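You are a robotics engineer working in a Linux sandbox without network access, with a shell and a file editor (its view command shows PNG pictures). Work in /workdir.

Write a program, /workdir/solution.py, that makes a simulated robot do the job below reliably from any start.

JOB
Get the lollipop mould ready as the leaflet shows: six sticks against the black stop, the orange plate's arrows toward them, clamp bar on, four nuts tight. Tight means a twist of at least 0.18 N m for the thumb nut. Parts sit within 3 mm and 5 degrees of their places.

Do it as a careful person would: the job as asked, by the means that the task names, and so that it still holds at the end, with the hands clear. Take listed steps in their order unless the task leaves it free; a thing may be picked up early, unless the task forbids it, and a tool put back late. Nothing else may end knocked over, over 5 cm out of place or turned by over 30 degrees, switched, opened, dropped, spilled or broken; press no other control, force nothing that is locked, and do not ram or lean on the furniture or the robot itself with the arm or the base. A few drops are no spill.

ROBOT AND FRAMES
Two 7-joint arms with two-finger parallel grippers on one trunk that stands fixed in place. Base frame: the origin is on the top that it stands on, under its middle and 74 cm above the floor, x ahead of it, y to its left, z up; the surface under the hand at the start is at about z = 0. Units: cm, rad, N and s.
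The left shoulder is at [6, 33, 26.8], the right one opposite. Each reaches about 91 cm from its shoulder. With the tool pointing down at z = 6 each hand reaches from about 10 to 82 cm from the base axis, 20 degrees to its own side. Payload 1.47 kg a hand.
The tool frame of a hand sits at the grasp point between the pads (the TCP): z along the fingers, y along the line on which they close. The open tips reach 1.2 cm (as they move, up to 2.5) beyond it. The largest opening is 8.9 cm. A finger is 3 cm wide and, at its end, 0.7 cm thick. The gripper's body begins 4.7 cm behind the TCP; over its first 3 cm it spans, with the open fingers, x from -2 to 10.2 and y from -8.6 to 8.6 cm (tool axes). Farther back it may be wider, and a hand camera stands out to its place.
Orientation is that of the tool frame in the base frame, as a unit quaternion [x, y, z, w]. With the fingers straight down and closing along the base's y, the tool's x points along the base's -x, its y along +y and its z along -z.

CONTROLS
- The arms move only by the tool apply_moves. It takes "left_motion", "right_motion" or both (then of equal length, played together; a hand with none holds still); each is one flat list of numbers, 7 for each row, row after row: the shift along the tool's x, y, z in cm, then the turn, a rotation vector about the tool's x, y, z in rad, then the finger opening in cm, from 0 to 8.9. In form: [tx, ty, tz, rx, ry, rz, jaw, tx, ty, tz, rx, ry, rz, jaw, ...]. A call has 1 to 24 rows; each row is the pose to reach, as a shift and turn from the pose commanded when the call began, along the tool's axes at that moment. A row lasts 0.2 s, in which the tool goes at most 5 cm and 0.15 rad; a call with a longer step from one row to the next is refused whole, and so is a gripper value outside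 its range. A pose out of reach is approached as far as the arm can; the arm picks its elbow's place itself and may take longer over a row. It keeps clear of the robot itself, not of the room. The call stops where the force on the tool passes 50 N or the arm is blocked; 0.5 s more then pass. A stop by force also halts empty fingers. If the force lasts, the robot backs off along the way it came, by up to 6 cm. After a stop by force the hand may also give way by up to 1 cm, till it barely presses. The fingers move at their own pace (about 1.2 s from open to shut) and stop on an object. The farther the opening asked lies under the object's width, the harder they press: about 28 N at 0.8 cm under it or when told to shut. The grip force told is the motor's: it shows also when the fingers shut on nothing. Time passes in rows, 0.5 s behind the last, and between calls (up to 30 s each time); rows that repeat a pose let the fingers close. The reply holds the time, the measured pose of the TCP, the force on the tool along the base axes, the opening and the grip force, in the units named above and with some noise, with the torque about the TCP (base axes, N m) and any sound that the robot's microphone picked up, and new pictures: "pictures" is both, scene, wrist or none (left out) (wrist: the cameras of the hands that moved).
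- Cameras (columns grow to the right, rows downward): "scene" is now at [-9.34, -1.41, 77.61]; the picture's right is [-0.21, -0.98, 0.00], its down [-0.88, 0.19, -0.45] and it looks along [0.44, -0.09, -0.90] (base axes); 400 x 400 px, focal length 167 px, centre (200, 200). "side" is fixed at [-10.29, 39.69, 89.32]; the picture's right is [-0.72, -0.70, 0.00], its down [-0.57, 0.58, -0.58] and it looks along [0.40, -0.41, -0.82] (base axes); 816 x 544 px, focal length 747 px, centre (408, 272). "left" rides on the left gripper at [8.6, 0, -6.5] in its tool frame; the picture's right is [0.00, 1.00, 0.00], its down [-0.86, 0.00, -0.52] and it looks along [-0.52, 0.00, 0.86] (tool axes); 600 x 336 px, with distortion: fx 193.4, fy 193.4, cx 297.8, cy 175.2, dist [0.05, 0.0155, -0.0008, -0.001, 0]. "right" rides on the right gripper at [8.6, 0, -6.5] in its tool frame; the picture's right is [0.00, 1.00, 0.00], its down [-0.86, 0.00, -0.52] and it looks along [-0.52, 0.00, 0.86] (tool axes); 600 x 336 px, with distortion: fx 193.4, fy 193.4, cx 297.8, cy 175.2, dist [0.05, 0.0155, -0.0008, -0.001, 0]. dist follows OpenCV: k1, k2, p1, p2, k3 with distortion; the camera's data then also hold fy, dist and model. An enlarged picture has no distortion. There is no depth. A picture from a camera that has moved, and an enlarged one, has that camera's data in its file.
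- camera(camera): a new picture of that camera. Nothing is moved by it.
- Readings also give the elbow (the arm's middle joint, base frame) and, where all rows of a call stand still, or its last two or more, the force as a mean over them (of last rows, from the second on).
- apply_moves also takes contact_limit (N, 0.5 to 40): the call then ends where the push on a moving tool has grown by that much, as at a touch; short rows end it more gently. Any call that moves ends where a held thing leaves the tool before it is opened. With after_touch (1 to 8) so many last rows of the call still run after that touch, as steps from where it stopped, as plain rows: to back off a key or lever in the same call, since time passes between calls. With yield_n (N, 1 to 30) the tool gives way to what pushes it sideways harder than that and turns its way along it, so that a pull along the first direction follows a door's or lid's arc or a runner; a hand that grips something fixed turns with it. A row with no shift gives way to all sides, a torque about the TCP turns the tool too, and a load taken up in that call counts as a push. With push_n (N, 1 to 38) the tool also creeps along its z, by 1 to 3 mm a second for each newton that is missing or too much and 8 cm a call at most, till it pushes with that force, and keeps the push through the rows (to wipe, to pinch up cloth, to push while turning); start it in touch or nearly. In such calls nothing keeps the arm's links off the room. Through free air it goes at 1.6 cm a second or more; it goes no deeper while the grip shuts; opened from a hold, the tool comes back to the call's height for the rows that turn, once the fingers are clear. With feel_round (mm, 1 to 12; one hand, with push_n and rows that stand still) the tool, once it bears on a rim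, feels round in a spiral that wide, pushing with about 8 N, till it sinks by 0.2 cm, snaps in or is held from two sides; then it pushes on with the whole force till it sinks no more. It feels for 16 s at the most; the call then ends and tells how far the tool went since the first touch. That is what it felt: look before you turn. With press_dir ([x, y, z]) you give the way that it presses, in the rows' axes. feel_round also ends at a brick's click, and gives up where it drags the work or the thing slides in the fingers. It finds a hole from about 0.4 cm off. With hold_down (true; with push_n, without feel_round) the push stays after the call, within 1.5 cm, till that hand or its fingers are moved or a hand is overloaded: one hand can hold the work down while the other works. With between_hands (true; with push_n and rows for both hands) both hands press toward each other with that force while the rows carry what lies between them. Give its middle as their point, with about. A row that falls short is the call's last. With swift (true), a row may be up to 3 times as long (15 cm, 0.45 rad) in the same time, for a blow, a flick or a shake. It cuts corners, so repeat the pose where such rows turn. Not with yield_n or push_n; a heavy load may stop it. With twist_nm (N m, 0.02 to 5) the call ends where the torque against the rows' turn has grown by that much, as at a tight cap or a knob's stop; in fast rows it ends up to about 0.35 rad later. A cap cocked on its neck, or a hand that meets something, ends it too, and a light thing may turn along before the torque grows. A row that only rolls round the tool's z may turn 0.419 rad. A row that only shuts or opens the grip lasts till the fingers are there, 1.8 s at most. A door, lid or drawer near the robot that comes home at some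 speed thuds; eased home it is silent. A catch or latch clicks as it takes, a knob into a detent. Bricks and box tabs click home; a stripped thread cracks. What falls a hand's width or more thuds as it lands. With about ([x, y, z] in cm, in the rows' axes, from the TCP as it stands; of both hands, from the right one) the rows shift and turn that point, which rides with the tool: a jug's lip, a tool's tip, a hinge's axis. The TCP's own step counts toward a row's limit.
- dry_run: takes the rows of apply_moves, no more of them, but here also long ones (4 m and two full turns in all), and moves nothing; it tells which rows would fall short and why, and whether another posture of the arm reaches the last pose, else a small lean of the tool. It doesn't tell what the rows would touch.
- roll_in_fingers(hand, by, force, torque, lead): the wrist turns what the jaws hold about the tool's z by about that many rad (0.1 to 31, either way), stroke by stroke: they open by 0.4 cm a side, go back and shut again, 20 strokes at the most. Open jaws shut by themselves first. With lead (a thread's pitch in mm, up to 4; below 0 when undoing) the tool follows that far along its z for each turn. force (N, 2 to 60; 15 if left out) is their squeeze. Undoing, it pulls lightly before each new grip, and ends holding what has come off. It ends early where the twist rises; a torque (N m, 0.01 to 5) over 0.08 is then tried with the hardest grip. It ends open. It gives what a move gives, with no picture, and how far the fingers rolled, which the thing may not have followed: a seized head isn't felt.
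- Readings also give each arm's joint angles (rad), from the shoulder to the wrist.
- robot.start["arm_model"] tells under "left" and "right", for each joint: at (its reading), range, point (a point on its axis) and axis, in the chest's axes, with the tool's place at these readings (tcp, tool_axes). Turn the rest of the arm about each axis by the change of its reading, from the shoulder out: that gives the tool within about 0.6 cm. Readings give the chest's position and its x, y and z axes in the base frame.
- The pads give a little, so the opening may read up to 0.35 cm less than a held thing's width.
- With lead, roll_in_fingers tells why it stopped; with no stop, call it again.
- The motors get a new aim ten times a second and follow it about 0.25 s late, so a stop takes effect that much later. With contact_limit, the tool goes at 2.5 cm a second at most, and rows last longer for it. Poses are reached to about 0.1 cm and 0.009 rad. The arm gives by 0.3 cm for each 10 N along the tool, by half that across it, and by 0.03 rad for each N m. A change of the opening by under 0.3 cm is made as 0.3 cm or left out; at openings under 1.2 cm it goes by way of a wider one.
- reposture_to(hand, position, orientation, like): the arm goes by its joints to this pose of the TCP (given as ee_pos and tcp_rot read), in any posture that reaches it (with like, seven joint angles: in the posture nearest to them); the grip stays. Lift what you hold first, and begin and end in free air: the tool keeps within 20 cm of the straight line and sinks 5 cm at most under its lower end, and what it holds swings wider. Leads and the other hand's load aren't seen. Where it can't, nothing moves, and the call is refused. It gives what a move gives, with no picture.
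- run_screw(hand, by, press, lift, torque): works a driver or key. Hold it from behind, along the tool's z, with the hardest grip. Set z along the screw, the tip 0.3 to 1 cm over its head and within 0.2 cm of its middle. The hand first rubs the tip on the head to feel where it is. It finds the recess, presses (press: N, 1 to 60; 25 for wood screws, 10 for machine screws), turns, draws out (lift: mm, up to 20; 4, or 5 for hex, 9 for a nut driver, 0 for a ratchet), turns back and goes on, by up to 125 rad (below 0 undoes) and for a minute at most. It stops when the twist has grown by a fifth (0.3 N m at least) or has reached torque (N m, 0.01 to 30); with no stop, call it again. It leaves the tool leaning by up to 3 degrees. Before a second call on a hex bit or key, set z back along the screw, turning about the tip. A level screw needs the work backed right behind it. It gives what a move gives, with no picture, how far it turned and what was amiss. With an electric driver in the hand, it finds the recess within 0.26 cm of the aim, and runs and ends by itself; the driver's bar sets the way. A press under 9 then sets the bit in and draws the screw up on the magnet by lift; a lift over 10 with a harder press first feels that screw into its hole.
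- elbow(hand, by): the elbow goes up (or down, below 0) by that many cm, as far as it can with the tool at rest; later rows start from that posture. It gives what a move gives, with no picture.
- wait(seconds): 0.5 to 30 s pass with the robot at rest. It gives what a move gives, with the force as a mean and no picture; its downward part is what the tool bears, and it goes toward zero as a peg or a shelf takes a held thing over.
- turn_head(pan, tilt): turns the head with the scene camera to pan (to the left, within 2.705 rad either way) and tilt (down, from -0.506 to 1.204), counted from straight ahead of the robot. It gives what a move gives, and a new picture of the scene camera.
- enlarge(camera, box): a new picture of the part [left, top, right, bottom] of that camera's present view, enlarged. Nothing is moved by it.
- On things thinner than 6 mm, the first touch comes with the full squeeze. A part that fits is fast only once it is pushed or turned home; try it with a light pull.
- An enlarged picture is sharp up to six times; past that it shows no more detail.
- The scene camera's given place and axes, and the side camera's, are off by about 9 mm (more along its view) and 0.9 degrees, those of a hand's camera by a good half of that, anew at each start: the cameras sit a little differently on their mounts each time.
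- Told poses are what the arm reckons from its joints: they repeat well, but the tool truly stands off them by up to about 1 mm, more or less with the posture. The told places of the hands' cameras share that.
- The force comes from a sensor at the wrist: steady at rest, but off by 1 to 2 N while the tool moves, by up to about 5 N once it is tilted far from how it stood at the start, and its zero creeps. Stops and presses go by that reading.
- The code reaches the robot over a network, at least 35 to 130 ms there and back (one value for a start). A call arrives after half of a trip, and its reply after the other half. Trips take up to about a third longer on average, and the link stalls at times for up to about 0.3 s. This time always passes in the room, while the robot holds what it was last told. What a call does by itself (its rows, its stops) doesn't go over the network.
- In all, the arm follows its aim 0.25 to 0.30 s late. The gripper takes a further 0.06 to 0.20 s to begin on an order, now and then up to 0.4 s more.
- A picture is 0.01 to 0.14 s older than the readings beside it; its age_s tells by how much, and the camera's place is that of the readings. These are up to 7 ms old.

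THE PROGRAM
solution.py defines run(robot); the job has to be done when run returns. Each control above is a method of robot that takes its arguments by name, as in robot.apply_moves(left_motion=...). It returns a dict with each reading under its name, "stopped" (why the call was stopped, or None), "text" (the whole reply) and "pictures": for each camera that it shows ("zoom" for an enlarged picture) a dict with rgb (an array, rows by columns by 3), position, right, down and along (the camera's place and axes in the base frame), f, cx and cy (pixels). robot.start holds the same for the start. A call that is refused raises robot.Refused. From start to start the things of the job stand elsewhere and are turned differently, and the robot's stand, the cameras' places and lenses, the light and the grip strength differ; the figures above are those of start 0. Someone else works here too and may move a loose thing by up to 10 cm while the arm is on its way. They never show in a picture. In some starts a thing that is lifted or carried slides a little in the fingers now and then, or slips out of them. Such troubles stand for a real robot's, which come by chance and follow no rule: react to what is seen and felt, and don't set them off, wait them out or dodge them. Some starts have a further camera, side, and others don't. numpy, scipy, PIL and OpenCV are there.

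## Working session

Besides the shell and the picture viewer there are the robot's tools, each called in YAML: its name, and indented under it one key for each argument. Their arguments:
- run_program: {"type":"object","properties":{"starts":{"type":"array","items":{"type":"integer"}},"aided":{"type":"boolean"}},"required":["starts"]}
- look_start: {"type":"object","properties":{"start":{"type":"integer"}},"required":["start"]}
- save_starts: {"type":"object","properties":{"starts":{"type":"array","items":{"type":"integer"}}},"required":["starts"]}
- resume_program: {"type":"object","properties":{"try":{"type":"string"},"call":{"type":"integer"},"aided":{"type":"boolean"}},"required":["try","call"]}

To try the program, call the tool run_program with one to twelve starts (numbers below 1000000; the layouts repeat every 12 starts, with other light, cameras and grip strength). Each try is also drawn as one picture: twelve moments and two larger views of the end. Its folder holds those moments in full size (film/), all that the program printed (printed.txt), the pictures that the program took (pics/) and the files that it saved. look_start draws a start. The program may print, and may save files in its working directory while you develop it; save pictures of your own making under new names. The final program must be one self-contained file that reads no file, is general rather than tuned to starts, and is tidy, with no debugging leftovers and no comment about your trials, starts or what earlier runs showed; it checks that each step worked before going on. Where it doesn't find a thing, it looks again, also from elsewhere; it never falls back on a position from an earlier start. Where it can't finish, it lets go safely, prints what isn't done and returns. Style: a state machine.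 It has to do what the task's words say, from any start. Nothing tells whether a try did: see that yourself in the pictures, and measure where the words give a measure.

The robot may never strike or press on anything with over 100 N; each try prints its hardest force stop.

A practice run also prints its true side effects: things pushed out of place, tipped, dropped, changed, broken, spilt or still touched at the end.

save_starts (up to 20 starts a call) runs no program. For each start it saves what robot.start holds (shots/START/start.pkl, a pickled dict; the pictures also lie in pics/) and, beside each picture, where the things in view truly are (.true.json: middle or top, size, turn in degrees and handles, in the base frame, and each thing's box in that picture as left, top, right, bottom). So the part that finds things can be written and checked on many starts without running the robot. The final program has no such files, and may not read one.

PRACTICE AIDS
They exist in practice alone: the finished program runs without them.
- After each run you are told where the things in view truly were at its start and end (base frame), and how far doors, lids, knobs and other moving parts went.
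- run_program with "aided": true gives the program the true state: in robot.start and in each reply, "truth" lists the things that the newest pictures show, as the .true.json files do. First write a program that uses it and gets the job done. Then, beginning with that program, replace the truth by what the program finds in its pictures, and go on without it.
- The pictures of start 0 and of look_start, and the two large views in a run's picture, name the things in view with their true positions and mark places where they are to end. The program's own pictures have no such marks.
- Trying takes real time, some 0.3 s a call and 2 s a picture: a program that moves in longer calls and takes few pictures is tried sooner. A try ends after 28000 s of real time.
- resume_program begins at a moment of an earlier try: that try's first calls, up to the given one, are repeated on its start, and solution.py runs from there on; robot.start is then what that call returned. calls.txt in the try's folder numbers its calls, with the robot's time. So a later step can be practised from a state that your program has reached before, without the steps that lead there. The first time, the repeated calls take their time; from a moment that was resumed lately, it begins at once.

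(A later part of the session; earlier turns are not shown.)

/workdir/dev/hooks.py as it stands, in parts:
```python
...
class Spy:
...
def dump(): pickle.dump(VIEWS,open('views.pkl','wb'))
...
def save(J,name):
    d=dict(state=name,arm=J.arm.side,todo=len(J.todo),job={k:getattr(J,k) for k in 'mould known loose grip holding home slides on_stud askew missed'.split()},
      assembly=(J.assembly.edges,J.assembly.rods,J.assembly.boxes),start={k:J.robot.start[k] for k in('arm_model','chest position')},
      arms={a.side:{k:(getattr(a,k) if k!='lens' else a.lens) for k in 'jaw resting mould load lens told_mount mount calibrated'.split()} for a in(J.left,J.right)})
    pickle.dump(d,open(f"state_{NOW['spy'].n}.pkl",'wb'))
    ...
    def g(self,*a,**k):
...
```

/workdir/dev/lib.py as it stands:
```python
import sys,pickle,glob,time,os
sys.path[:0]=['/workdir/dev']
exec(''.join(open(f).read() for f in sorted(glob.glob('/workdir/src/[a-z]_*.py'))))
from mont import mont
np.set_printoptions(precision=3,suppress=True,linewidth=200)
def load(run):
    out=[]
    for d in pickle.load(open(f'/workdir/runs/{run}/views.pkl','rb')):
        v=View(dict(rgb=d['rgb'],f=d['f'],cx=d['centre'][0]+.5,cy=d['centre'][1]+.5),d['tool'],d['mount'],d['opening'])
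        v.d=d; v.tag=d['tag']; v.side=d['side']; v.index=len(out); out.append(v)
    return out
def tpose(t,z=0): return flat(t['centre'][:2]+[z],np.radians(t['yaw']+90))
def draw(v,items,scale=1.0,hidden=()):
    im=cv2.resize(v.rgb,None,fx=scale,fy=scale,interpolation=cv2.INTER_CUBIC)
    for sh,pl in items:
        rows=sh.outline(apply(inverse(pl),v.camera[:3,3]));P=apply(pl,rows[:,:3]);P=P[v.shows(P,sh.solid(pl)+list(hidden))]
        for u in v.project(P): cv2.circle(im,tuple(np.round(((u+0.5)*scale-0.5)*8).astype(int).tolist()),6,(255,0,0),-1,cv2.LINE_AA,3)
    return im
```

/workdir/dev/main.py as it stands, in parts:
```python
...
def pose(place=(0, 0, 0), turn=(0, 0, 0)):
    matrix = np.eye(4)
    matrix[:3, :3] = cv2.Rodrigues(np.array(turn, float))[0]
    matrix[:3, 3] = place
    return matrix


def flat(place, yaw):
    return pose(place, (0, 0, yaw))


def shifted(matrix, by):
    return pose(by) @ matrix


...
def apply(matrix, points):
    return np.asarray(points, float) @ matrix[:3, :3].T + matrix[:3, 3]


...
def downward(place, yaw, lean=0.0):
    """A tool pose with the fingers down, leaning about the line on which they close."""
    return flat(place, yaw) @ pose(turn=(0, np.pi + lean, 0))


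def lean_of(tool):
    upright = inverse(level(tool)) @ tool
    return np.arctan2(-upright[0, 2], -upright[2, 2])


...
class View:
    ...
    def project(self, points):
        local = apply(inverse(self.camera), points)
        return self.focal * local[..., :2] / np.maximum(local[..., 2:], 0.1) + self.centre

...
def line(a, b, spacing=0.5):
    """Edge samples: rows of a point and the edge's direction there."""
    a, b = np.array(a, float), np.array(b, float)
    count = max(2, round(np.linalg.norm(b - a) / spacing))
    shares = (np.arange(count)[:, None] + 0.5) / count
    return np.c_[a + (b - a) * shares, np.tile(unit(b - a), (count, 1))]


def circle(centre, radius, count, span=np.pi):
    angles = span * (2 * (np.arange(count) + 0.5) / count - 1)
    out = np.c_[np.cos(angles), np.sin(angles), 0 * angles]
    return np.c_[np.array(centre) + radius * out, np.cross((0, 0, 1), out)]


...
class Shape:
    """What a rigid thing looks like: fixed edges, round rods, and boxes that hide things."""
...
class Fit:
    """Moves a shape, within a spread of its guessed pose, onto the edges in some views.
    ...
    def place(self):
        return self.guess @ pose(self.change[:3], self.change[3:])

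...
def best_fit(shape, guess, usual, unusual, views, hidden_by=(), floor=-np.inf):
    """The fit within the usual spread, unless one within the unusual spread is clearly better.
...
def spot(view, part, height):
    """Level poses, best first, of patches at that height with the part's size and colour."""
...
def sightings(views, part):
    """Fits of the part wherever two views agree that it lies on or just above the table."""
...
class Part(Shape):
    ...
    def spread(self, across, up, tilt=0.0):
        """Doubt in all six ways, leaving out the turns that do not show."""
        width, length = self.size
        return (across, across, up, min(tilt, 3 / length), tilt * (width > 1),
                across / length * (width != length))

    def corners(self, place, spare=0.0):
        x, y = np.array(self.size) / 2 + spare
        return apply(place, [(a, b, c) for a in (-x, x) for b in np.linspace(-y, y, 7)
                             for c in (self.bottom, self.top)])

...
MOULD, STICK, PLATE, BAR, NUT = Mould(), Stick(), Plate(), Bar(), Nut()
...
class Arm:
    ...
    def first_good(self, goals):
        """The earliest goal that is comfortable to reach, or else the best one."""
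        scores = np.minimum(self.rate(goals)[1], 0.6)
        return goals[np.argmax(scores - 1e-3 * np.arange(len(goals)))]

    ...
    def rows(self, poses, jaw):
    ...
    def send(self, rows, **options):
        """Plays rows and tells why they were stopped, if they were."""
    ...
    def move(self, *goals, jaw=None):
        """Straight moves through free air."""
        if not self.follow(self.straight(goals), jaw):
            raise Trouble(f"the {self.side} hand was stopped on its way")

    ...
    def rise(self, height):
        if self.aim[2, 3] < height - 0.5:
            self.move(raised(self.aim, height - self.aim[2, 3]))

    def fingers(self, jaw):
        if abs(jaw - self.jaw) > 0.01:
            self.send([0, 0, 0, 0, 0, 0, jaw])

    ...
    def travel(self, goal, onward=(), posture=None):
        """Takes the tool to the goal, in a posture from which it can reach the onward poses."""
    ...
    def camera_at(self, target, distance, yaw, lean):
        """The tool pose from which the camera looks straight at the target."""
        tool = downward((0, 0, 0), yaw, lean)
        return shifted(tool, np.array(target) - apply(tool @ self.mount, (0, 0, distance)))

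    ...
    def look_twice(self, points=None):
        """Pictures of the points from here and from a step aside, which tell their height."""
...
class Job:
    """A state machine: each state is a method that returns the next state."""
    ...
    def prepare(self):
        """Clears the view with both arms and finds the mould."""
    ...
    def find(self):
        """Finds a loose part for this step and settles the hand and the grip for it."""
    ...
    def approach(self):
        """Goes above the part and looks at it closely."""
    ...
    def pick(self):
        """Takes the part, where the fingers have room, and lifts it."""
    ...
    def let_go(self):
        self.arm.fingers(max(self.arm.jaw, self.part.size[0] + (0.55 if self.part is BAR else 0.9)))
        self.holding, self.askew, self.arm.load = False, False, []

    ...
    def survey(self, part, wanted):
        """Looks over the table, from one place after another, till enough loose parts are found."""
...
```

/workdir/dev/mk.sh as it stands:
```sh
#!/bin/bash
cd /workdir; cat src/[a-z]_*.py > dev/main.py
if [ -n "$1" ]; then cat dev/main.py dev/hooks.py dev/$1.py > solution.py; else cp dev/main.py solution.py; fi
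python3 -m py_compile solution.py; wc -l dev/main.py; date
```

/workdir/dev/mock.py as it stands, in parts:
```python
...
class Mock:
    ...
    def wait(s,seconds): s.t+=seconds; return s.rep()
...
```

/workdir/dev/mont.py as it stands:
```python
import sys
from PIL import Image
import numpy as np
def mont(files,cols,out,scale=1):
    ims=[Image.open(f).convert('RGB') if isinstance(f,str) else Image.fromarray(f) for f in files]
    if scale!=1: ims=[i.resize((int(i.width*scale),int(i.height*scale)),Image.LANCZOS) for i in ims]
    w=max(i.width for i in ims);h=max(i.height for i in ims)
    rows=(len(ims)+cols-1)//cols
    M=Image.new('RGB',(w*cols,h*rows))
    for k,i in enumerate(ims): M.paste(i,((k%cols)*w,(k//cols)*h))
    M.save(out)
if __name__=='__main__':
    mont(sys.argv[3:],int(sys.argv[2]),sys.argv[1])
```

```bash
cd /workdir && cat > dev/t_x.py <<'E'
def run(robot):
    J=Job(Spy(robot)); rng=np.random.default_rng(int(robot.start['left_ee_pos'][0]*100))
    try:
        J.prepare(); J.todo=J.todo[8:]; J.assembly=MOULD
        nuts=J.survey(NUT,4)
        allp=[p[:2,3].copy() for p in nuts]
        for i,p in enumerate(nuts):
          try:
            for k in range(5):
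                J.known=[p]; J.find(); J.approach(); J.pick(); arm=J.arm
                a=rng.uniform(0,7); d=np.array([np.cos(a),np.sin(a),0])
                arm.move(arm.aim@pose(turn=(0,rng.uniform(-.2,.2),0)))
                arm.send(arm.rows([shifted(arm.aim,d*s) for s in (0.4,0.8,1.2,1.6)],3.0))
                J.holding=False; arm.load=[]; J.robot.wait(seconds=1.5)
                arm.rise(12); arm.fingers(8.9)
                NOW['tag']='wide'
                arm.travel(arm.first_good([arm.camera_at(p[:3,3]+(rng.uniform(-8,8),rng.uniform(-8,8),0),31,y,0.4) for y in (0,0.5,-0.5,1,-1,1.5,-1.5)]))
                vs=arm.look_twice()
                T=[t for t in NOW['truth'] if 'thumb nut' in t['name'] and all(np.hypot(*(t['centre'][:2]-o))>0.6 for j,o in enumerate(allp) if j!=i)]
                if not T: print('lost',p[:2,3]); break
                t=min(T,key=lambda t:np.hypot(*(t['centre'][:2]-p[:2,3])))
                print('drop',i,k,'lean',round(lean_of(J.grip),1),'moved',np.hypot(*(t['centre'][:2]-p[:2,3])).round(1),t['centre'],t['tilt'],'call',NOW['spy'].n)
                allp[i]=np.array(t['centre'][:2]); p=flat((*allp[i],0),0)
                if t['tilt']>5:
                    NOW['tag']='close'
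                    arm.fingers(3.8)
                    arm.travel(arm.first_good([downward((*allp[i],12),y,l) for l in (0,0.3,-0.3) for y in rng.uniform(0,7,6)]))
                    arm.look_twice(NUT.corners(p,1.5)); break
                if t['centre'][2]>1: break
          except Trouble as e: print('trouble',e); J.let_go(); J.arm.rise(12)
        J.known=[]; save(J,'find')
    except Exception: traceback.print_exc()
    finally: dump()
E
dev/mk.sh t_x
```

```text
1682 dev/main.py
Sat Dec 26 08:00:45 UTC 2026
```

run_program:
  starts: [0,1,2,3,4,5,6,7]
  aided: true

```text
start 0: the program ran to its end; ended at 208 s after 164 calls; force stops 0; side effects: none; picture: runs/026_start0/film.png
truly, at the start (base frame, cm): lollipop mould base middle [18.7, -8.5, 2.0], turned -91.0 degrees; lollipop stick middle [32.4, 24.1, 1.9], turned -80.0 degrees; lollipop stick middle [33.0, 20.5, 1.9], turned -80.0 degrees; lollipop stick middle [33.7, 17.0, 1.9], turned -80.0 degrees; lollipop stick middle [34.3, 13.5, 1.9], turned -80.0 degrees; lollipop stick middle [34.9, 9.9, 1.9], turned -80.0 degrees; lollipop stick middle [35.6, 6.4, 1.9], turned -80.0 degrees; mould top plate middle [31.6, -43.6, 1.9], turned -114.0 degrees; clamp bar middle [24.3, -40.3, 1.8], turned -114.0 degrees; thumb nut middle [30.4, 30.5, 0.8], turned -100.0 degrees; thumb nut middle [16.9, 14.9, 0.8], turned -102.0 degrees; thumb nut middle [19.2, 9.8, 0.8], turned -81.0 degrees; thumb nut middle [35.3, -2.0, 0.8], turned -116.0 degrees; mould leaflet middle [52.0, -7.2, 13.3], turned -90.0 degrees; stick rest middle [34.0, 15.2, 1.1], turned -80.0 degrees; cocoa butter tub middle [63.5, 23.5, 4.8], turned -90.0 degrees
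truly, at the end (base frame, cm): lollipop mould base middle [18.7, -8.5, 2.0], turned -91.0 degrees; lollipop stick middle [32.4, 24.1, 1.9], turned -80.0 degrees; lollipop stick middle [33.0, 20.5, 1.9], turned -80.0 degrees; lollipop stick middle [33.7, 17.0, 1.9], turned -80.0 degrees; lollipop stick middle [34.3, 13.5, 1.9], turned -80.0 degrees; lollipop stick middle [35.0, 9.9, 1.9], turned -80.0 degrees; lollipop stick middle [35.6, 6.4, 1.9], turned -80.0 degrees; mould top plate middle [31.6, -43.6, 1.9], turned -114.0 degrees; clamp bar middle [24.3, -40.3, 1.8], turned -114.0 degrees; thumb nut middle [43.1, 35.1, 0.8], turned -49.0 degrees; thumb nut middle [24.1, 18.3, 1.0], turned -90.0 degrees; thumb nut middle [30.1, 7.7, 1.3], turned 12.0 degrees; thumb nut middle [41.6, -4.0, 1.3], turned -93.0 degrees; stick rest middle [34.0, 15.2, 1.1], turned -80.0 degrees; sprinkles tub middle [63.5, 42.0, 4.8], turned -90.0 degrees; milk powder tub middle [63.5, -62.0, 4.8], turned -90.0 degrees
drop 0 0 lean -0.3 moved 8.0 [24.1, 18.3, 1.0] 37 call 64
drop 1 0 lean -0.0 moved 11.1 [30.1, 7.7, 1.3] 90 call 96
drop 2 0 lean -0.0 moved 6.6 [41.6, -4.0, 1.3] 90 call 127
drop 3 0 lean -0.0 moved 13.5 [43.1, 35.1, 0.8] 180 call 157

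start 1: the program ran to its end; ended at 191 s after 150 calls; force stops 0; side effects: none; picture: runs/026_start1/film.png
truly, at the start (base frame, cm): lollipop mould base middle [18.7, -3.6, 2.0], turned -100.0 degrees; lollipop stick middle [34.6, 24.9, 1.9], turned -89.0 degrees; lollipop stick middle [34.7, 21.3, 1.9], turned -89.0 degrees; lollipop stick middle [34.7, 17.7, 1.9], turned -89.0 degrees; lollipop stick middle [34.8, 14.1, 1.9], turned -89.0 degrees; lollipop stick middle [34.8, 10.5, 1.9], turned -89.0 degrees; lollipop stick middle [34.9, 6.9, 1.9], turned -89.0 degrees; mould top plate middle [29.8, -41.0, 1.9], turned -108.0 degrees; clamp bar middle [22.2, -38.5, 1.8], turned -108.0 degrees; thumb nut middle [14.8, 25.9, 0.8], turned -57.0 degrees; thumb nut middle [29.8, 30.9, 0.8], turned -88.0 degrees; thumb nut middle [25.6, 24.6, 0.8], turned -109.0 degrees; thumb nut middle [23.6, 16.7, 0.8], turned -103.0 degrees; mould leaflet middle [60.7, -4.7, 13.3], turned -85.0 degrees; sprinkles tub middle [63.5, 47.0, 4.8], turned -90.0 degrees; cocoa butter tub middle [63.5, 28.5, 4.8], turned -90.0 degrees
truly, at the end (base frame, cm): lollipop mould base middle [18.7, -3.6, 2.0], turned -100.0 degrees; lollipop stick middle [34.6, 24.9, 1.9], turned -89.0 degrees; lollipop stick middle [34.7, 21.3, 1.9], turned -89.0 degrees; lollipop stick middle [34.7, 17.7, 1.9], turned -89.0 degrees; lollipop stick middle [34.8, 14.1, 1.9], turned -89.0 degrees; lollipop stick middle [34.8, 10.5, 1.9], turned -89.0 degrees; lollipop stick middle [34.9, 6.9, 1.9], turned -89.0 degrees; mould top plate middle [29.8, -41.0, 1.9], turned -108.0 degrees; clamp bar middle [22.2, -38.5, 1.8], turned -108.0 degrees; thumb nut middle [21.7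, 16.8, 1.5], turned -125.0 degrees; thumb nut middle [29.8, 30.9, 0.8], turned -88.0 degrees; thumb nut middle [29.6, 27.7, 0.8], turned 37.0 degrees; thumb nut middle [23.9, 16.7, 0.8], turned -101.0 degrees; stick rest middle [34.8, 15.9, 1.1], turned -89.0 degrees; milk powder tub middle [63.5, -57.0, 4.8], turned -90.0 degrees; plate rest middle [26.0, -39.7, 0.7], turned -108.0 degrees
drop 0 0 lean -0.5 moved 8.8 [18.2, 17.6, 0.8] 0 call 63
drop 0 1 lean -0.3 moved 3.6 [21.7, 16.6, 1.5] 129 call 89
drop 1 0 lean -0.0 moved 5.1 [29.6, 27.7, 0.8] 180 call 122
trouble the fingers met something on the way down
trouble the fingers met something on the way down

start 2: the program ran to its end; ended at 218 s after 168 calls; force stops 0; side effects: none; picture: runs/026_start2/film.png
truly, at the start (base frame, cm): lollipop mould base middle [20.2, -4.6, 2.0], turned -99.0 degrees; lollipop stick middle [33.5, 34.6, 1.9], turned -66.0 degrees; lollipop stick middle [35.0, 31.3, 1.9], turned -66.0 degrees; lollipop stick middle [36.4, 27.9, 1.9], turned -66.0 degrees; lollipop stick middle [37.8, 24.6, 1.9], turned -66.0 degrees; lollipop stick middle [39.3, 21.3, 1.9], turned -66.0 degrees; lollipop stick middle [40.7, 18.0, 1.9], turned -66.0 degrees; mould top plate middle [26.8, -40.6, 1.9], turned -96.0 degrees; clamp bar middle [18.8, -39.8, 1.8], turned -96.0 degrees; thumb nut middle [22.5, 35.5, 0.8], turned -94.0 degrees; thumb nut middle [25.0, 26.0, 0.8], turned -106.0 degrees; thumb nut middle [15.7, 15.8, 0.8], turned -50.0 degrees; thumb nut middle [26.0, 17.5, 0.8], turned -89.0 degrees; mould leaflet middle [60.3, -3.2, 13.3], turned -95.0 degrees; stick rest middle [37.1, 26.2, 1.1], turned -66.0 degrees; cocoa butter tub middle [63.5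, 28.5, 4.8], turned -90.0 degrees
truly, at the end (base frame, cm): lollipop mould base middle [20.2, -4.6, 2.0], turned -99.0 degrees; lollipop stick middle [33.6, 34.6, 1.9], turned -67.0 degrees; lollipop stick middle [35.2, 31.3, 1.9], turned -67.0 degrees; lollipop stick middle [36.5, 27.9, 1.9], turned -65.0 degrees; lollipop stick middle [37.9, 24.7, 1.9], turned -67.0 degrees; lollipop stick middle [39.3, 21.4, 1.9], turned -67.0 degrees; lollipop stick middle [40.7, 18.1, 1.9], turned -67.0 degrees; mould top plate middle [26.8, -40.6, 1.9], turned -96.0 degrees; clamp bar middle [18.8, -39.8, 1.8], turned -96.0 degrees; thumb nut middle [28.6, 30.6, 0.8], turned -99.0 degrees; thumb nut middle [31.3, 27.5, 1.1], turned 172.0 degrees; thumb nut middle [8.6, 14.4, 0.8], turned -105.0 degrees; thumb nut middle [31.9, 20.3, 0.8], turned -42.0 degrees; stick rest middle [37.2, 26.3, 1.1], turned -67.0 degrees; milk powder tub middle [63.5, -57.0, 4.8], turned -90.0 degrees; cocoa butter tub middle [63.5, 28.5, 4.8], turned -90.0 degrees
drop 0 0 lean -0.0 moved 6.4 [31.9, 20.3, 0.8] 180 call 65
drop 1 0 lean -0.3 moved 7.9 [28.6, 30.5, 0.8] 0 call 95
trouble the fingers met something on the way down
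drop 2 0 lean -0.3 moved 7.3 [8.6, 14.4, 0.8] 180 call 129
drop 3 0 lean -0.3 moved 6.5 [31.3, 27.5, 1.1] 47 call 160

start 3: the program ran to its end; ended at 239 s after 185 calls; force stops 0; side effects: none; picture: runs/026_start3/film.png
truly, at the start (base frame, cm): lollipop mould base middle [14.6, -11.2, 2.0], turned -92.0 degrees; lollipop stick middle [33.9, 24.5, 1.9], turned -98.0 degrees; lollipop stick middle [33.4, 21.0, 1.9], turned -98.0 degrees; lollipop stick middle [32.8, 17.4, 1.9], turned -98.0 degrees; lollipop stick middle [32.3, 13.8, 1.9], turned -98.0 degrees; lollipop stick middle [31.8, 10.3, 1.9], turned -98.0 degrees; lollipop stick middle [31.3, 6.7, 1.9], turned -98.0 degrees; mould top plate middle [31.3, -45.2, 1.9], turned -82.0 degrees; clamp bar middle [23.3, -46.3, 1.8], turned -82.0 degrees; thumb nut middle [22.8, 28.1, 0.8], turned -113.0 degrees; thumb nut middle [6.0, 11.8, 0.8], turned -51.0 degrees; thumb nut middle [14.7, 9.2, 0.8], turned -101.0 degrees; thumb nut middle [21.6, 9.3, 0.8], turned -98.0 degrees; mould leaflet middle [50.2, -9.6, 13.3], turned -90.0 degrees; sprinkles tub middle [58.5, 42.0, 4.8], turned -90.0 degrees; cocoa butter tub middle [58.5, 23.5, 4.8], turned -90.0 degrees
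truly, at the end (base frame, cm): lollipop mould base middle [14.6, -11.2, 2.0], turned -92.0 degrees; lollipop stick middle [33.9, 24.5, 1.9], turned -98.0 degrees; lollipop stick middle [33.4, 21.0, 1.9], turned -98.0 degrees; lollipop stick middle [32.8, 17.4, 1.9], turned -98.0 degrees; lollipop stick middle [32.3, 13.8, 1.9], turned -98.0 degrees; lollipop stick middle [31.8, 10.3, 1.9], turned -98.0 degrees; lollipop stick middle [31.3, 6.7, 1.9], turned -98.0 degrees; mould top plate middle [31.3, -45.2, 1.9], turned -82.0 degrees; clamp bar middle [23.3, -46.3, 1.8], turned -82.0 degrees; thumb nut middle [20.9, 19.8, 0.8], turned 105.0 degrees; thumb nut middle [9.0, 10.8, 1.3], turned -110.0 degrees; thumb nut middle [11.5, 12.9, 0.8], turned 158.0 degrees; thumb nut middle [21.7, 11.8, 0.8], turned 106.0 degrees; milk powder tub middle [58.5, -62.0, 4.8], turned -90.0 degrees; plate rest middle [27.3, -45.7, 0.7], turned -82.0 degrees; stick rest middle [32.6, 15.6, 1.1], turned -98.0 degrees
drop 0 0 lean -0.3 moved 8.6 [20.9, 19.8, 0.8] 180 call 57
drop 1 0 lean -0.0 moved 2.4 [21.7, 11.8, 0.8] 180 call 91
drop 2 0 lean -0.0 moved 0.8 [15.0, 8.5, 0.8] 0 call 123
drop 2 1 lean -0.0 moved 5.6 [11.5, 12.9, 0.8] 180 call 147
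drop 3 0 lean -0.3 moved 3.2 [9.0, 10.8, 1.3] 90 call 178

start 4: the program ran to its end; ended at 237 s after 181 calls; force stops 0; side effects: none; picture: runs/026_start4/film.png
truly, at the start (base frame, cm): lollipop mould base middle [19.2, -13.4, 2.0], turned -92.0 degrees; lollipop stick middle [33.6, 25.3, 1.9], turned -79.0 degrees; lollipop stick middle [34.3, 21.8, 1.9], turned -79.0 degrees; lollipop stick middle [35.0, 18.2, 1.9], turned -79.0 degrees; lollipop stick middle [35.7, 14.7, 1.9], turned -79.0 degrees; lollipop stick middle [36.3, 11.2, 1.9], turned -79.0 degrees; lollipop stick middle [37.0, 7.6, 1.9], turned -79.0 degrees; mould top plate middle [30.7, -51.8, 1.9], turned -102.0 degrees; clamp bar middle [22.9, -50.2, 1.8], turned -102.0 degrees; thumb nut middle [17.9, 25.0, 0.8], turned -103.0 degrees; thumb nut middle [14.8, 12.9, 0.8], turned -93.0 degrees; thumb nut middle [20.2, 14.3, 0.8], turned -62.0 degrees; thumb nut middle [36.0, -6.7, 0.8], turned -59.0 degrees; stick rest middle [35.3, 16.4, 1.1], turned -79.0 degrees; mould leaflet middle [55.5, -14.9, 13.3], turned -88.0 degrees; cocoa butter tub middle [63.5, 18.5, 4.8], turned -90.0 degrees
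truly, at the end (base frame, cm): lollipop mould base middle [19.2, -13.4, 2.0], turned -92.0 degrees; lollipop stick middle [33.6, 25.3, 1.9], turned -79.0 degrees; lollipop stick middle [34.3, 21.8, 1.9], turned -79.0 degrees; lollipop stick middle [35.0, 18.2, 1.9], turned -79.0 degrees; lollipop stick middle [35.7, 14.7, 1.9], turned -79.0 degrees; lollipop stick middle [36.3, 11.2, 1.9], turned -79.0 degrees; lollipop stick middle [37.0, 7.6, 1.9], turned -79.0 degrees; mould top plate middle [30.7, -51.8, 1.9], turned -102.0 degrees; clamp bar middle [22.9, -50.2, 1.8], turned -102.0 degrees; thumb nut middle [24.7, 26.9, 0.8], turned -107.0 degrees; thumb nut middle [12.8, 15.8, 0.8], turned -179.0 degrees; thumb nut middle [16.8, 13.8, 0.8], turned -89.0 degrees; thumb nut middle [28.8, -8.0, 0.8], turned -114.0 degrees; stick rest middle [35.3, 16.4, 1.1], turned -79.0 degrees; plate rest middle [26.8, -51.0, 0.7], turned -102.0 degrees; mould leaflet middle [55.5, -14.9, 13.3], turned -88.0 degrees
drop 0 0 lean -0.0 moved 3.6 [12.8, 15.8, 0.8] 180 call 72
trouble the fingers did not get hold of it
drop 2 0 lean -0.0 moved 3.5 [16.8, 13.8, 0.8] 180 call 117
drop 3 0 lean -0.0 moved 0.4 [36.2, -7.2, 0.8] 0 call 148
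drop 3 1 lean -0.0 moved 7.4 [28.8, -8.0, 0.8] 180 call 173

start 5: the program ran to its end; ended at 224 s after 178 calls; force stops 0; side effects: none; picture: runs/026_start5/film.png
truly, at the start (base frame, cm): lollipop mould base middle [15.8, -3.9, 2.0], turned -84.0 degrees; lollipop stick middle [32.7, 27.2, 1.9], turned -95.0 degrees; lollipop stick middle [32.3, 23.6, 1.9], turned -95.0 degrees; lollipop stick middle [32.0, 20.0, 1.9], turned -95.0 degrees; lollipop stick middle [31.7, 16.5, 1.9], turned -95.0 degrees; lollipop stick middle [31.4, 12.9, 1.9], turned -95.0 degrees; lollipop stick middle [31.1, 9.3, 1.9], turned -95.0 degrees; mould top plate middle [30.1, -38.1, 1.9], turned -79.0 degrees; clamp bar middle [22.3, -39.6, 1.8], turned -79.0 degrees; thumb nut middle [29.3, 34.0, 0.8], turned -98.0 degrees; thumb nut middle [6.6, 14.8, 0.8], turned -87.0 degrees; thumb nut middle [12.5, 15.6, 0.8], turned -117.0 degrees; thumb nut middle [21.8, 18.6, 0.8], turned -94.0 degrees; mould leaflet middle [51.9, -6.1, 13.3], turned -87.0 degrees; stick rest middle [31.9, 18.2, 1.1], turned -95.0 degrees; cocoa butter tub middle [58.5, 28.5, 4.8], turned -90.0 degrees
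truly, at the end (base frame, cm): lollipop mould base middle [15.8, -3.9, 2.0], turned -84.0 degrees; lollipop stick middle [32.9, 27.1, 1.9], turned -95.0 degrees; lollipop stick middle [26.6, 19.9, 0.3], turned -7.0 degrees; lollipop stick middle [32.0, 20.0, 1.9], turned -95.0 degrees; lollipop stick middle [31.7, 16.5, 1.9], turned -95.0 degrees; lollipop stick middle [31.4, 12.9, 1.9], turned -95.0 degrees; lollipop stick middle [31.1, 9.3, 1.9], turned -95.0 degrees; mould top plate middle [30.1, -38.1, 1.9], turned -79.0 degrees; clamp bar middle [22.3, -39.6, 1.8], turned -79.0 degrees; thumb nut middle [22.9, 23.7, 0.8], turned 30.0 degrees; thumb nut middle [0.9, 19.3, 0.8], turned -147.0 degrees; thumb nut middle [-0.7, 23.8, 0.8], turned 84.0 degrees; thumb nut middle [25.5, 22.7, 1.2], turned -16.0 degrees; stick rest middle [31.9, 18.2, 1.1], turned -95.0 degrees; milk powder tub middle [58.5, -57.0, 4.8], turned -90.0 degrees; plate rest middle [26.2, -38.9, 0.7], turned -79.0 degrees
drop 0 0 lean -0.0 moved 12.1 [23.1, 23.6, 0.8] 180 call 58
drop 1 0 lean -0.3 moved 7.2 [1.0, 19.3, 0.8] 180 call 89
drop 2 0 lean -0.3 moved 8.6 [6.3, 21.6, 0.8] 0 call 120
drop 2 1 lean -0.5 moved 7.3 [-0.7, 23.8, 0.8] 0 call 144
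trouble the left hand cannot get down to it
drop 3 0 lean -0.0 moved 5.4 [25.5, 22.7, 1.2] 157 call 170

start 6: the program ran to its end; ended at 287 s after 238 calls; force stops 0; side effects: none; picture: runs/026_start6/film.png
truly, at the start (base frame, cm): lollipop mould base middle [26.2, -8.7, 2.0], turned -85.0 degrees; lollipop stick middle [33.5, 28.1, 1.9], turned -90.0 degrees; lollipop stick middle [33.5, 24.5, 1.9], turned -90.0 degrees; lollipop stick middle [33.5, 20.9, 1.9], turned -90.0 degrees; lollipop stick middle [33.5, 17.3, 1.9], turned -90.0 degrees; lollipop stick middle [33.5, 13.7, 1.9], turned -90.0 degrees; lollipop stick middle [33.5, 10.1, 1.9], turned -90.0 degrees; mould top plate middle [27.4, -41.4, 1.9], turned -85.0 degrees; clamp bar middle [19.5, -42.1, 1.8], turned -85.0 degrees; thumb nut middle [13.0, 24.0, 0.8], turned -103.0 degrees; thumb nut middle [14.6, 17.3, 0.8], turned -93.0 degrees; thumb nut middle [14.6, 11.6, 0.8], turned -82.0 degrees; thumb nut middle [25.2, 12.9, 0.8], turned -116.0 degrees; mould leaflet middle [55.1, -9.4, 13.3], turned -74.0 degrees; stick rest middle [33.5, 19.0, 1.1], turned -90.0 degrees; cocoa butter tub middle [63.5, 23.5, 4.8], turned -90.0 degrees
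truly, at the end (base frame, cm): lollipop mould base middle [26.2, -8.7, 2.0], turned -85.0 degrees; lollipop stick middle [33.5, 28.1, 1.9], turned -90.0 degrees; lollipop stick middle [33.5, 24.5, 1.9], turned -90.0 degrees; lollipop stick middle [33.5, 20.9, 1.9], turned -90.0 degrees; lollipop stick middle [33.5, 17.3, 1.9], turned -90.0 degrees; lollipop stick middle [33.5, 13.7, 1.9], turned -90.0 degrees; lollipop stick middle [33.5, 10.1, 1.9], turned -90.0 degrees; mould top plate middle [27.4, -41.4, 1.9], turned -85.0 degrees; clamp bar middle [19.5, -42.1, 1.8], turned -85.0 degrees; thumb nut middle [16.0, 29.4, 0.8], turned 44.0 degrees; thumb nut middle [19.8, 9.0, 1.3], turned 134.0 degrees; thumb nut middle [12.0, 11.5, 0.8], turned -62.0 degrees; thumb nut middle [22.6, 7.2, 0.8], turned 54.0 degrees; milk powder tub middle [63.5, -62.0, 4.8], turned -90.0 degrees; stick rest middle [33.5, 19.0, 1.1], turned -90.0 degrees; plate rest middle [23.4, -41.7, 0.7], turned -85.0 degrees
drop 0 0 lean -0.3 moved 4.6 [15.8, 13.0, 1.3] 90 call 59
drop 1 0 lean -0.0 moved 2.7 [12.0, 11.5, 0.8] 180 call 89
drop 2 0 lean -0.0 moved 6.3 [22.6, 7.2, 0.8] 180 call 120
drop 3 0 lean -0.5 moved 0.5 [12.6, 24.2, 0.8] 0 call 150
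trouble the left hand finds no way to [ 9.8 19.  20.1]

start 7: the program ran to its end; ended at 234 s after 185 calls; force stops 0; side effects: none; picture: runs/026_start7/film.png
truly, at the start (base frame, cm): lollipop mould base middle [25.3, -9.9, 2.0], turned -83.0 degrees; lollipop stick middle [37.6, 29.6, 1.9], turned -82.0 degrees; lollipop stick middle [38.1, 26.1, 1.9], turned -82.0 degrees; lollipop stick middle [38.6, 22.5, 1.9], turned -82.0 degrees; lollipop stick middle [39.1, 18.9, 1.9], turned -82.0 degrees; lollipop stick middle [39.6, 15.4, 1.9], turned -82.0 degrees; lollipop stick middle [40.2, 11.8, 1.9], turned -82.0 degrees; mould top plate middle [28.8, -45.7, 1.9], turned -66.0 degrees; clamp bar middle [21.5, -49.0, 1.8], turned -66.0 degrees; thumb nut middle [21.1, 32.1, 0.8], turned -63.0 degrees; thumb nut middle [23.3, 23.8, 0.8], turned -66.0 degrees; thumb nut middle [20.3, 14.7, 0.8], turned -99.0 degrees; thumb nut middle [22.0, 9.7, 0.8], turned -69.0 degrees; mould leaflet middle [61.9, -10.2, 13.3], turned -93.0 degrees; stick rest middle [38.9, 20.7, 1.1], turned -82.0 degrees; sprinkles tub middle [68.5, 42.0, 4.8], turned -90.0 degrees
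truly, at the end (base frame, cm): lollipop mould base middle [25.3, -9.9, 2.0], turned -83.0 degrees; lollipop stick middle [37.6, 29.6, 1.9], turned -82.0 degrees; lollipop stick middle [38.1, 26.1, 1.9], turned -82.0 degrees; lollipop stick middle [38.6, 22.5, 1.9], turned -82.0 degrees; lollipop stick middle [39.1, 18.9, 1.9], turned -82.0 degrees; lollipop stick middle [39.6, 15.4, 1.9], turned -82.0 degrees; lollipop stick middle [40.2, 11.8, 1.9], turned -82.0 degrees; mould top plate middle [28.8, -45.7, 1.9], turned -66.0 degrees; clamp bar middle [21.5, -49.0, 1.8], turned -66.0 degrees; thumb nut middle [17.1, 44.1, 0.8], turned 86.0 degrees; thumb nut middle [20.9, 20.7, 0.8], turned 148.0 degrees; thumb nut middle [27.6, 10.6, 0.8], turned -142.0 degrees; thumb nut middle [24.7, 10.8, 0.8], turned -88.0 degrees; stick rest middle [38.9, 20.7, 1.1], turned -82.0 degrees; plate rest middle [25.2, -47.4, 0.7], turned -66.0 degrees; milk powder tub middle [68.5, -62.0, 4.8], turned -90.0 degrees
drop 0 0 lean -0.3 moved 11.0 [30.9, 15.8, 0.8] 0 call 58
drop 0 1 lean -0.0 moved 11.1 [20.9, 20.7, 0.8] 180 call 83
drop 1 0 lean -0.0 moved 8.3 [27.6, 10.6, 0.8] 180 call 113
drop 2 0 lean -0.3 moved 12.7 [17.1, 44.1, 0.8] 180 call 146
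drop 3 0 lean -0.0 moved 2.9 [24.7, 10.8, 0.8] 180 call 177
```

```bash
cd /workdir/dev && cat > z3.py <<'E'
from lib import *
D=[]
for s in range(8):
    V=load(f'026_start{s}')
    for i,v in enumerate(V):
        if v.tag=='close' and V[i-1].tag=='wide':
            c=v.camera; 
            t=min([t for t in v.d['truth'] if 'thumb nut' in t['name']],key=lambda t:np.hypot(*(t['centre'][:2]-v.tool[:2,3])))
            D.append((s,t,V[i-2:i],V[i:i+2]))
if __name__=='__main__':
    ims=[]
    for s,t,w,c in D:
        if t['tilt']==180: continue
        print(s,t['centre'],t['tilt'],t['yaw'])
        for v in c: ims.append(cv2.resize(v.rgb[:,134:466],(250,250),interpolation=cv2.INTER_AREA))
        u=w[0].project(np.array(t['centre'])).astype(int)
        ims.append(cv2.resize(cv2.getRectSubPix(w[0].rgb,(50,50),tuple(map(float,u))),(250,250),interpolation=cv2.INTER_CUBIC))
    mont(ims,6,'m1.png')
    for s,t,w,c in D:
        o=[]
        for v in w:
            NUT.least_score=0.15
            P=spot(v,NUT,0.75); d=[np.hypot(*(p[:2,3]-t['centre'][:2])) for p in P]
            k=int(np.argmin(d)) if d else -1
            lo=[th for th in np.arange(.15,1,.05) if (setattr(NUT,'least_score',th) or any(np.hypot(*(p[:2,3]-t['centre'][:2]))<1.5 for p in spot(v,NUT,0.75)))] if t['tilt']!=180 or s<2 else [0]
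            o.append((k,len(P),round(max(lo+[0]),2)))
        NUT.least_score=.55
        print(s,t['tilt'],o,[(round(f.support,2),f.place[2,3].round(1)) for f in sightings(w,NUT) if np.hypot(*(f.place[:2,3]-t['centre'][:2]))<1.5])
E
python3 z3.py
```

```text
0 [24.1, 18.3, 1.0] 37 -90.0
0 [30.1, 7.7, 1.3] 90 12.0
0 [41.6, -4.0, 1.3] 90 -93.0
1 [21.7, 16.6, 1.5] 129 -129.0
2 [31.3, 27.5, 1.1] 47 172.0
3 [9.0, 10.8, 1.3] 90 -110.0
5 [25.5, 22.7, 1.2] 157 -16.0
6 [15.8, 13.0, 1.3] 90 9.0
0 37 [(1, 12, np.float64(0.95)), (0, 12, np.float64(0.95))] [(np.float64(0.95), np.float64(0.0))]
0 90 [(3, 12, np.float64(0.75)), (1, 12, np.float64(0.75))] [(np.float64(0.74), np.float64(0.9))]
0 90 [(2, 12, np.float64(0.9)), (2, 12, np.float64(0.85))] [(np.float64(0.62), np.float64(0.6))]
0 180 [(1, 12, np.float64(0.9)), (1, 12, np.float64(0.9))] [(np.float64(0.83), np.float64(-0.4))]
1 129 [(2, 9, np.float64(0.4)), (3, 10, np.float64(0.4))] []
1 180 [(1, 10, np.float64(0.85)), (1, 12, np.float64(0.8))] [(np.float64(0.85), np.float64(-0.4))]
2 180 [(3, 11, 0), (2, 11, 0)] [(np.float64(0.9), np.float64(-0.7))]
2 180 [(0, 12, 0), (0, 12, 0)] [(np.float64(1.0), np.float64(-0.6))]
2 47 [(2, 9, np.float64(0.85)), (2, 9, np.float64(0.85))] [(np.float64(0.62), np.float64(0.6))]
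3 180 [(2, 12, 0), (0, 12, 0)] [(np.float64(0.94), np.float64(-0.0))]
3 180 [(3, 12, 0), (3, 12, 0)] []
3 180 [(1, 12, 0), (1, 12, 0)] [(np.float64(0.84), np.float64(-0.5))]
3 90 [(3, 12, np.float64(0.55)), (2, 12, np.float64(0.6))] []
4 180 [(1, 10, 0), (1, 10, 0)] [(np.float64(0.99), np.float64(-0.2))]
4 180 [(2, 12, 0), (2, 12, 0)] [(np.float64(0.88), np.float64(-0.4))]
4 180 [(0, 11, 0), (0, 11, 0)] [(np.float64(0.93), np.float64(-0.5))]
5 180 [(1, 12, 0), (0, 12, 0)] [(np.float64(0.84), np.float64(-0.5))]
5 180 [(1, 12, 0), (0, 12, 0)] [(np.float64(0.93), np.float64(-0.9))]
5 157 [(1, 10, np.float64(0.7)), (1, 11, np.float64(0.7))] [(np.float64(0.77), np.float64(0.3))]
6 90 [(3, 12, np.float64(0.45)), (2, 12, np.float64(0.45))] []
6 180 [(0, 12, 0), (1, 12, 0)] [(np.float64(0.98), np.float64(-0.5))]
6 180 [(2, 12, 0), (2, 12, 0)] [(np.float64(0.99), np.float64(-0.7))]
7 180 [(1, 12, 0), (0, 12, 0)] [(np.float64(0.99), np.float64(-0.5))]
7 180 [(3, 12, 0), (3, 12, 0)] [(np.float64(0.83), np.float64(-0.4))]
7 180 [(2, 12, 0), (2, 12, 0)] [(np.float64(0.85), np.float64(-0.5))]
7 180 [(1, 12, 0), (1, 12, 0)] [(np.float64(0.89), np.float64(-0.4))]
```

View /workdir/dev/m1.png

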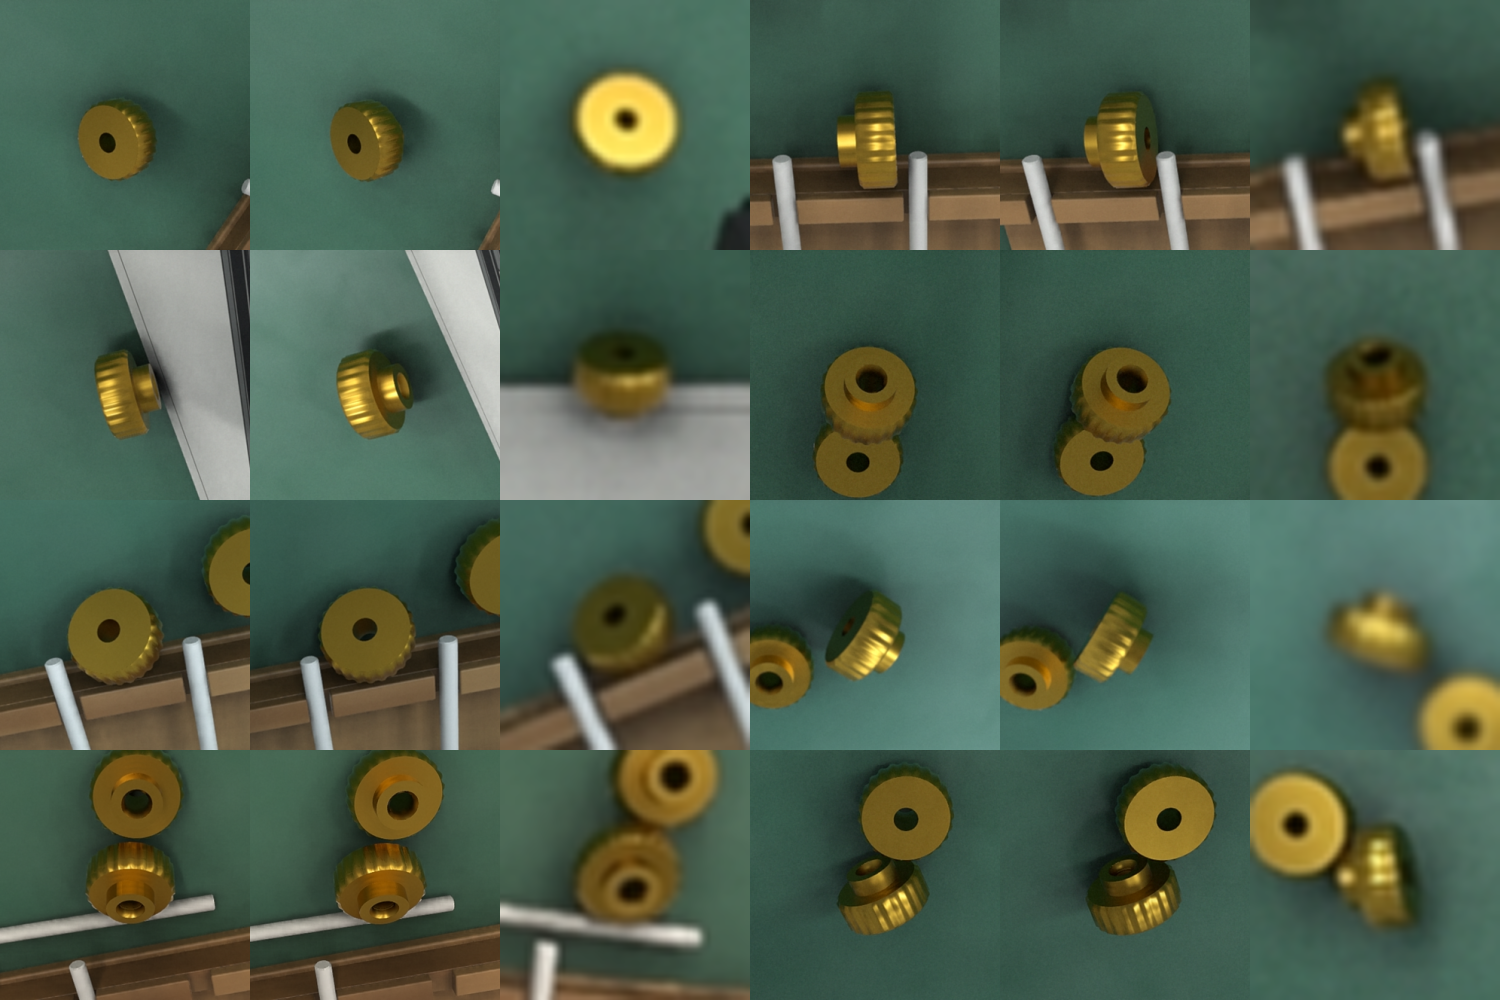

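```bash
cd /workdir/dev && cat > z4.py <<'E'
from z3 import *
import lib
def make(rb=0.6,rd=1.2,rk=1.26):
    return Shape([circle((0,0,z),r,n) for z,r,n in ((0.5,rd,32),(-0.5,rd,32),(-1,rb,20),(0.5,0.33,14),(-1,0.34,14))],
      [(line((0,0,-0.4),(0,0,0.4),0.2),rk),(line((0,0,-0.95),(0,0,-0.55),0.2),rb)],
      [(flat((0,0,0),a),(-1.14,-0.31,-0.48),(1.14,0.31,0.48)) for a in np.arange(6)*np.pi/6]+[(flat((0,0,0),a),(-0.4,-0.4,-0.98),(0.4,0.4,0)) for a in (0,np.pi/4)])
WN=make()
def tilt(p): return np.arccos(np.clip(p[2,2],-1,1))
def lies(xy,views):
    G=[((*xy,1.0),0,0),((*xy,0.5),0,np.pi)]+[((*xy,1.25),y,t) for t in (0.7,np.pi/2,2.4) for y in np.arange(8)*np.pi/4]
    return [Fit(WN,flat(p,y)@pose(turn=(t,0,0)),(0.8,0.8,0.8,0.3,0.3,0),views) for p,y,t in G]
if __name__=='__main__':
  ims=[];rng=np.random.default_rng(1)
  for s,t,w,c in D:
    t0=time.time(); F=lies(np.array(t['centre'][:2])+rng.normal(0,.3,2),c); f=max(F,key=lambda f:f.support)
    other=max([g.support for g in F if np.dot(g.place[:3,2],f.place[:3,2])<0.9])
    up=best_fit(NUT,flat((*t['centre'][:2],0),0),NUT.spread(1,.4),NUT.spread(1.3,1.5,.2),c,floor=0)
    print(s,t['tilt'],round(np.degrees(tilt(f.place))),f'sup {f.support:.2f} other {other:.2f} up {up.support:.2f} z{up.place[2,3]:.2f}',(apply(f.place,(0,0,-.25))-t['centre']).round(2),round(time.time()-t0,1))
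    if t['tilt']!=180 or len(ims)<4: ims.append(draw(c[0],[(WN,f.place)],1.5)[100:400,300:600])
  mont(ims,5,'m1.png')
E
python3 z4.py
```

```text
0 37 37 sup 0.78 other 0.48 up 0.35 z0.02 [ 0.03 -0.18 -0.16] 1.6
0 90 90 sup 0.70 other 0.34 up 0.38 z0.62 [-0.01 -0.03  0.07] 1.8
0 90 90 sup 0.56 other 0.39 up 0.32 z0.37 [-0.01 -0.13 -0.1 ] 1.8
0 180 0 sup 0.64 other 0.51 up 0.00 z-0.50 [-0.04 -0.09 -0.55] 1.9
1 129 51 sup 0.58 other 0.51 up 0.33 z-0.03 [ 0.33  0.03 -0.22] 1.7
1 180 1 sup 0.63 other 0.47 up 0.00 z-0.47 [ 0.01  0.08 -0.54] 1.8
2 180 1 sup 0.68 other 0.51 up 0.00 z-0.52 [ 0.01 -0.01 -0.57] 1.7
2 180 15 sup 0.55 other 0.51 up 0.00 z-0.56 [ 0.1  -0.27 -0.61] 1.6
2 47 47 sup 0.62 other 0.42 up 0.50 z0.01 [ 0.11  0.02 -0.09] 1.8
3 180 2 sup 0.68 other 0.51 up 0.73 z-0.34 [-0.1   0.07 -0.41] 1.7
3 180 1 sup 0.68 other 0.57 up 0.68 z-0.39 [-0.01  0.05 -0.46] 1.7
3 180 20 sup 0.47 other 0.43 up 0.75 z-0.27 [-0.2  -0.02 -0.4 ] 1.7
3 90 93 sup 0.38 other 0.31 up 0.30 z0.29 [-0.23 -0.44  0.06] 1.8
4 180 14 sup 0.56 other 0.53 up 0.00 z-0.53 [-0.08 -0.35 -0.52] 1.7
4 180 1 sup 0.61 other 0.43 up 0.00 z-0.47 [-0.03 -0.12 -0.52] 1.9
4 180 1 sup 0.54 other 0.44 up 0.00 z-0.47 [ 0.05 -0.1  -0.52] 1.8
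5 180 0 sup 0.71 other 0.52 up 0.00 z-0.52 [ 0.    0.02 -0.58] 1.7
5 180 159 sup 0.53 other 0.45 up 0.00 z-0.54 [-0.11 -0.01 -0.21] 1.7
5 157 163 sup 0.55 other 0.53 up 0.30 z-0.05 [-0.03 -0.01  0.16] 1.7
6 90 90 sup 0.57 other 0.52 up 0.38 z0.52 [ 0.    0.51 -0.01] 1.7
6 180 1 sup 0.65 other 0.58 up 0.00 z-0.48 [ 0.02 -0.03 -0.54] 1.5
6 180 2 sup 0.60 other 0.39 up 0.00 z-0.49 [ 0.    0.04 -0.57] 1.9
7 180 1 sup 0.67 other 0.49 up 0.00 z-0.60 [ 0.07 -0.01 -0.66] 1.6
7 180 2 sup 0.66 other 0.51 up 0.00 z-0.56 [ 0.04  0.02 -0.63] 1.8
7 180 1 sup 0.64 other 0.51 up 0.00 z-0.57 [-0.01  0.03 -0.62] 1.8
7 180 1 sup 0.66 other 0.50 up 0.00 z-0.52 [-0.01 -0.07 -0.57] 1.5
```

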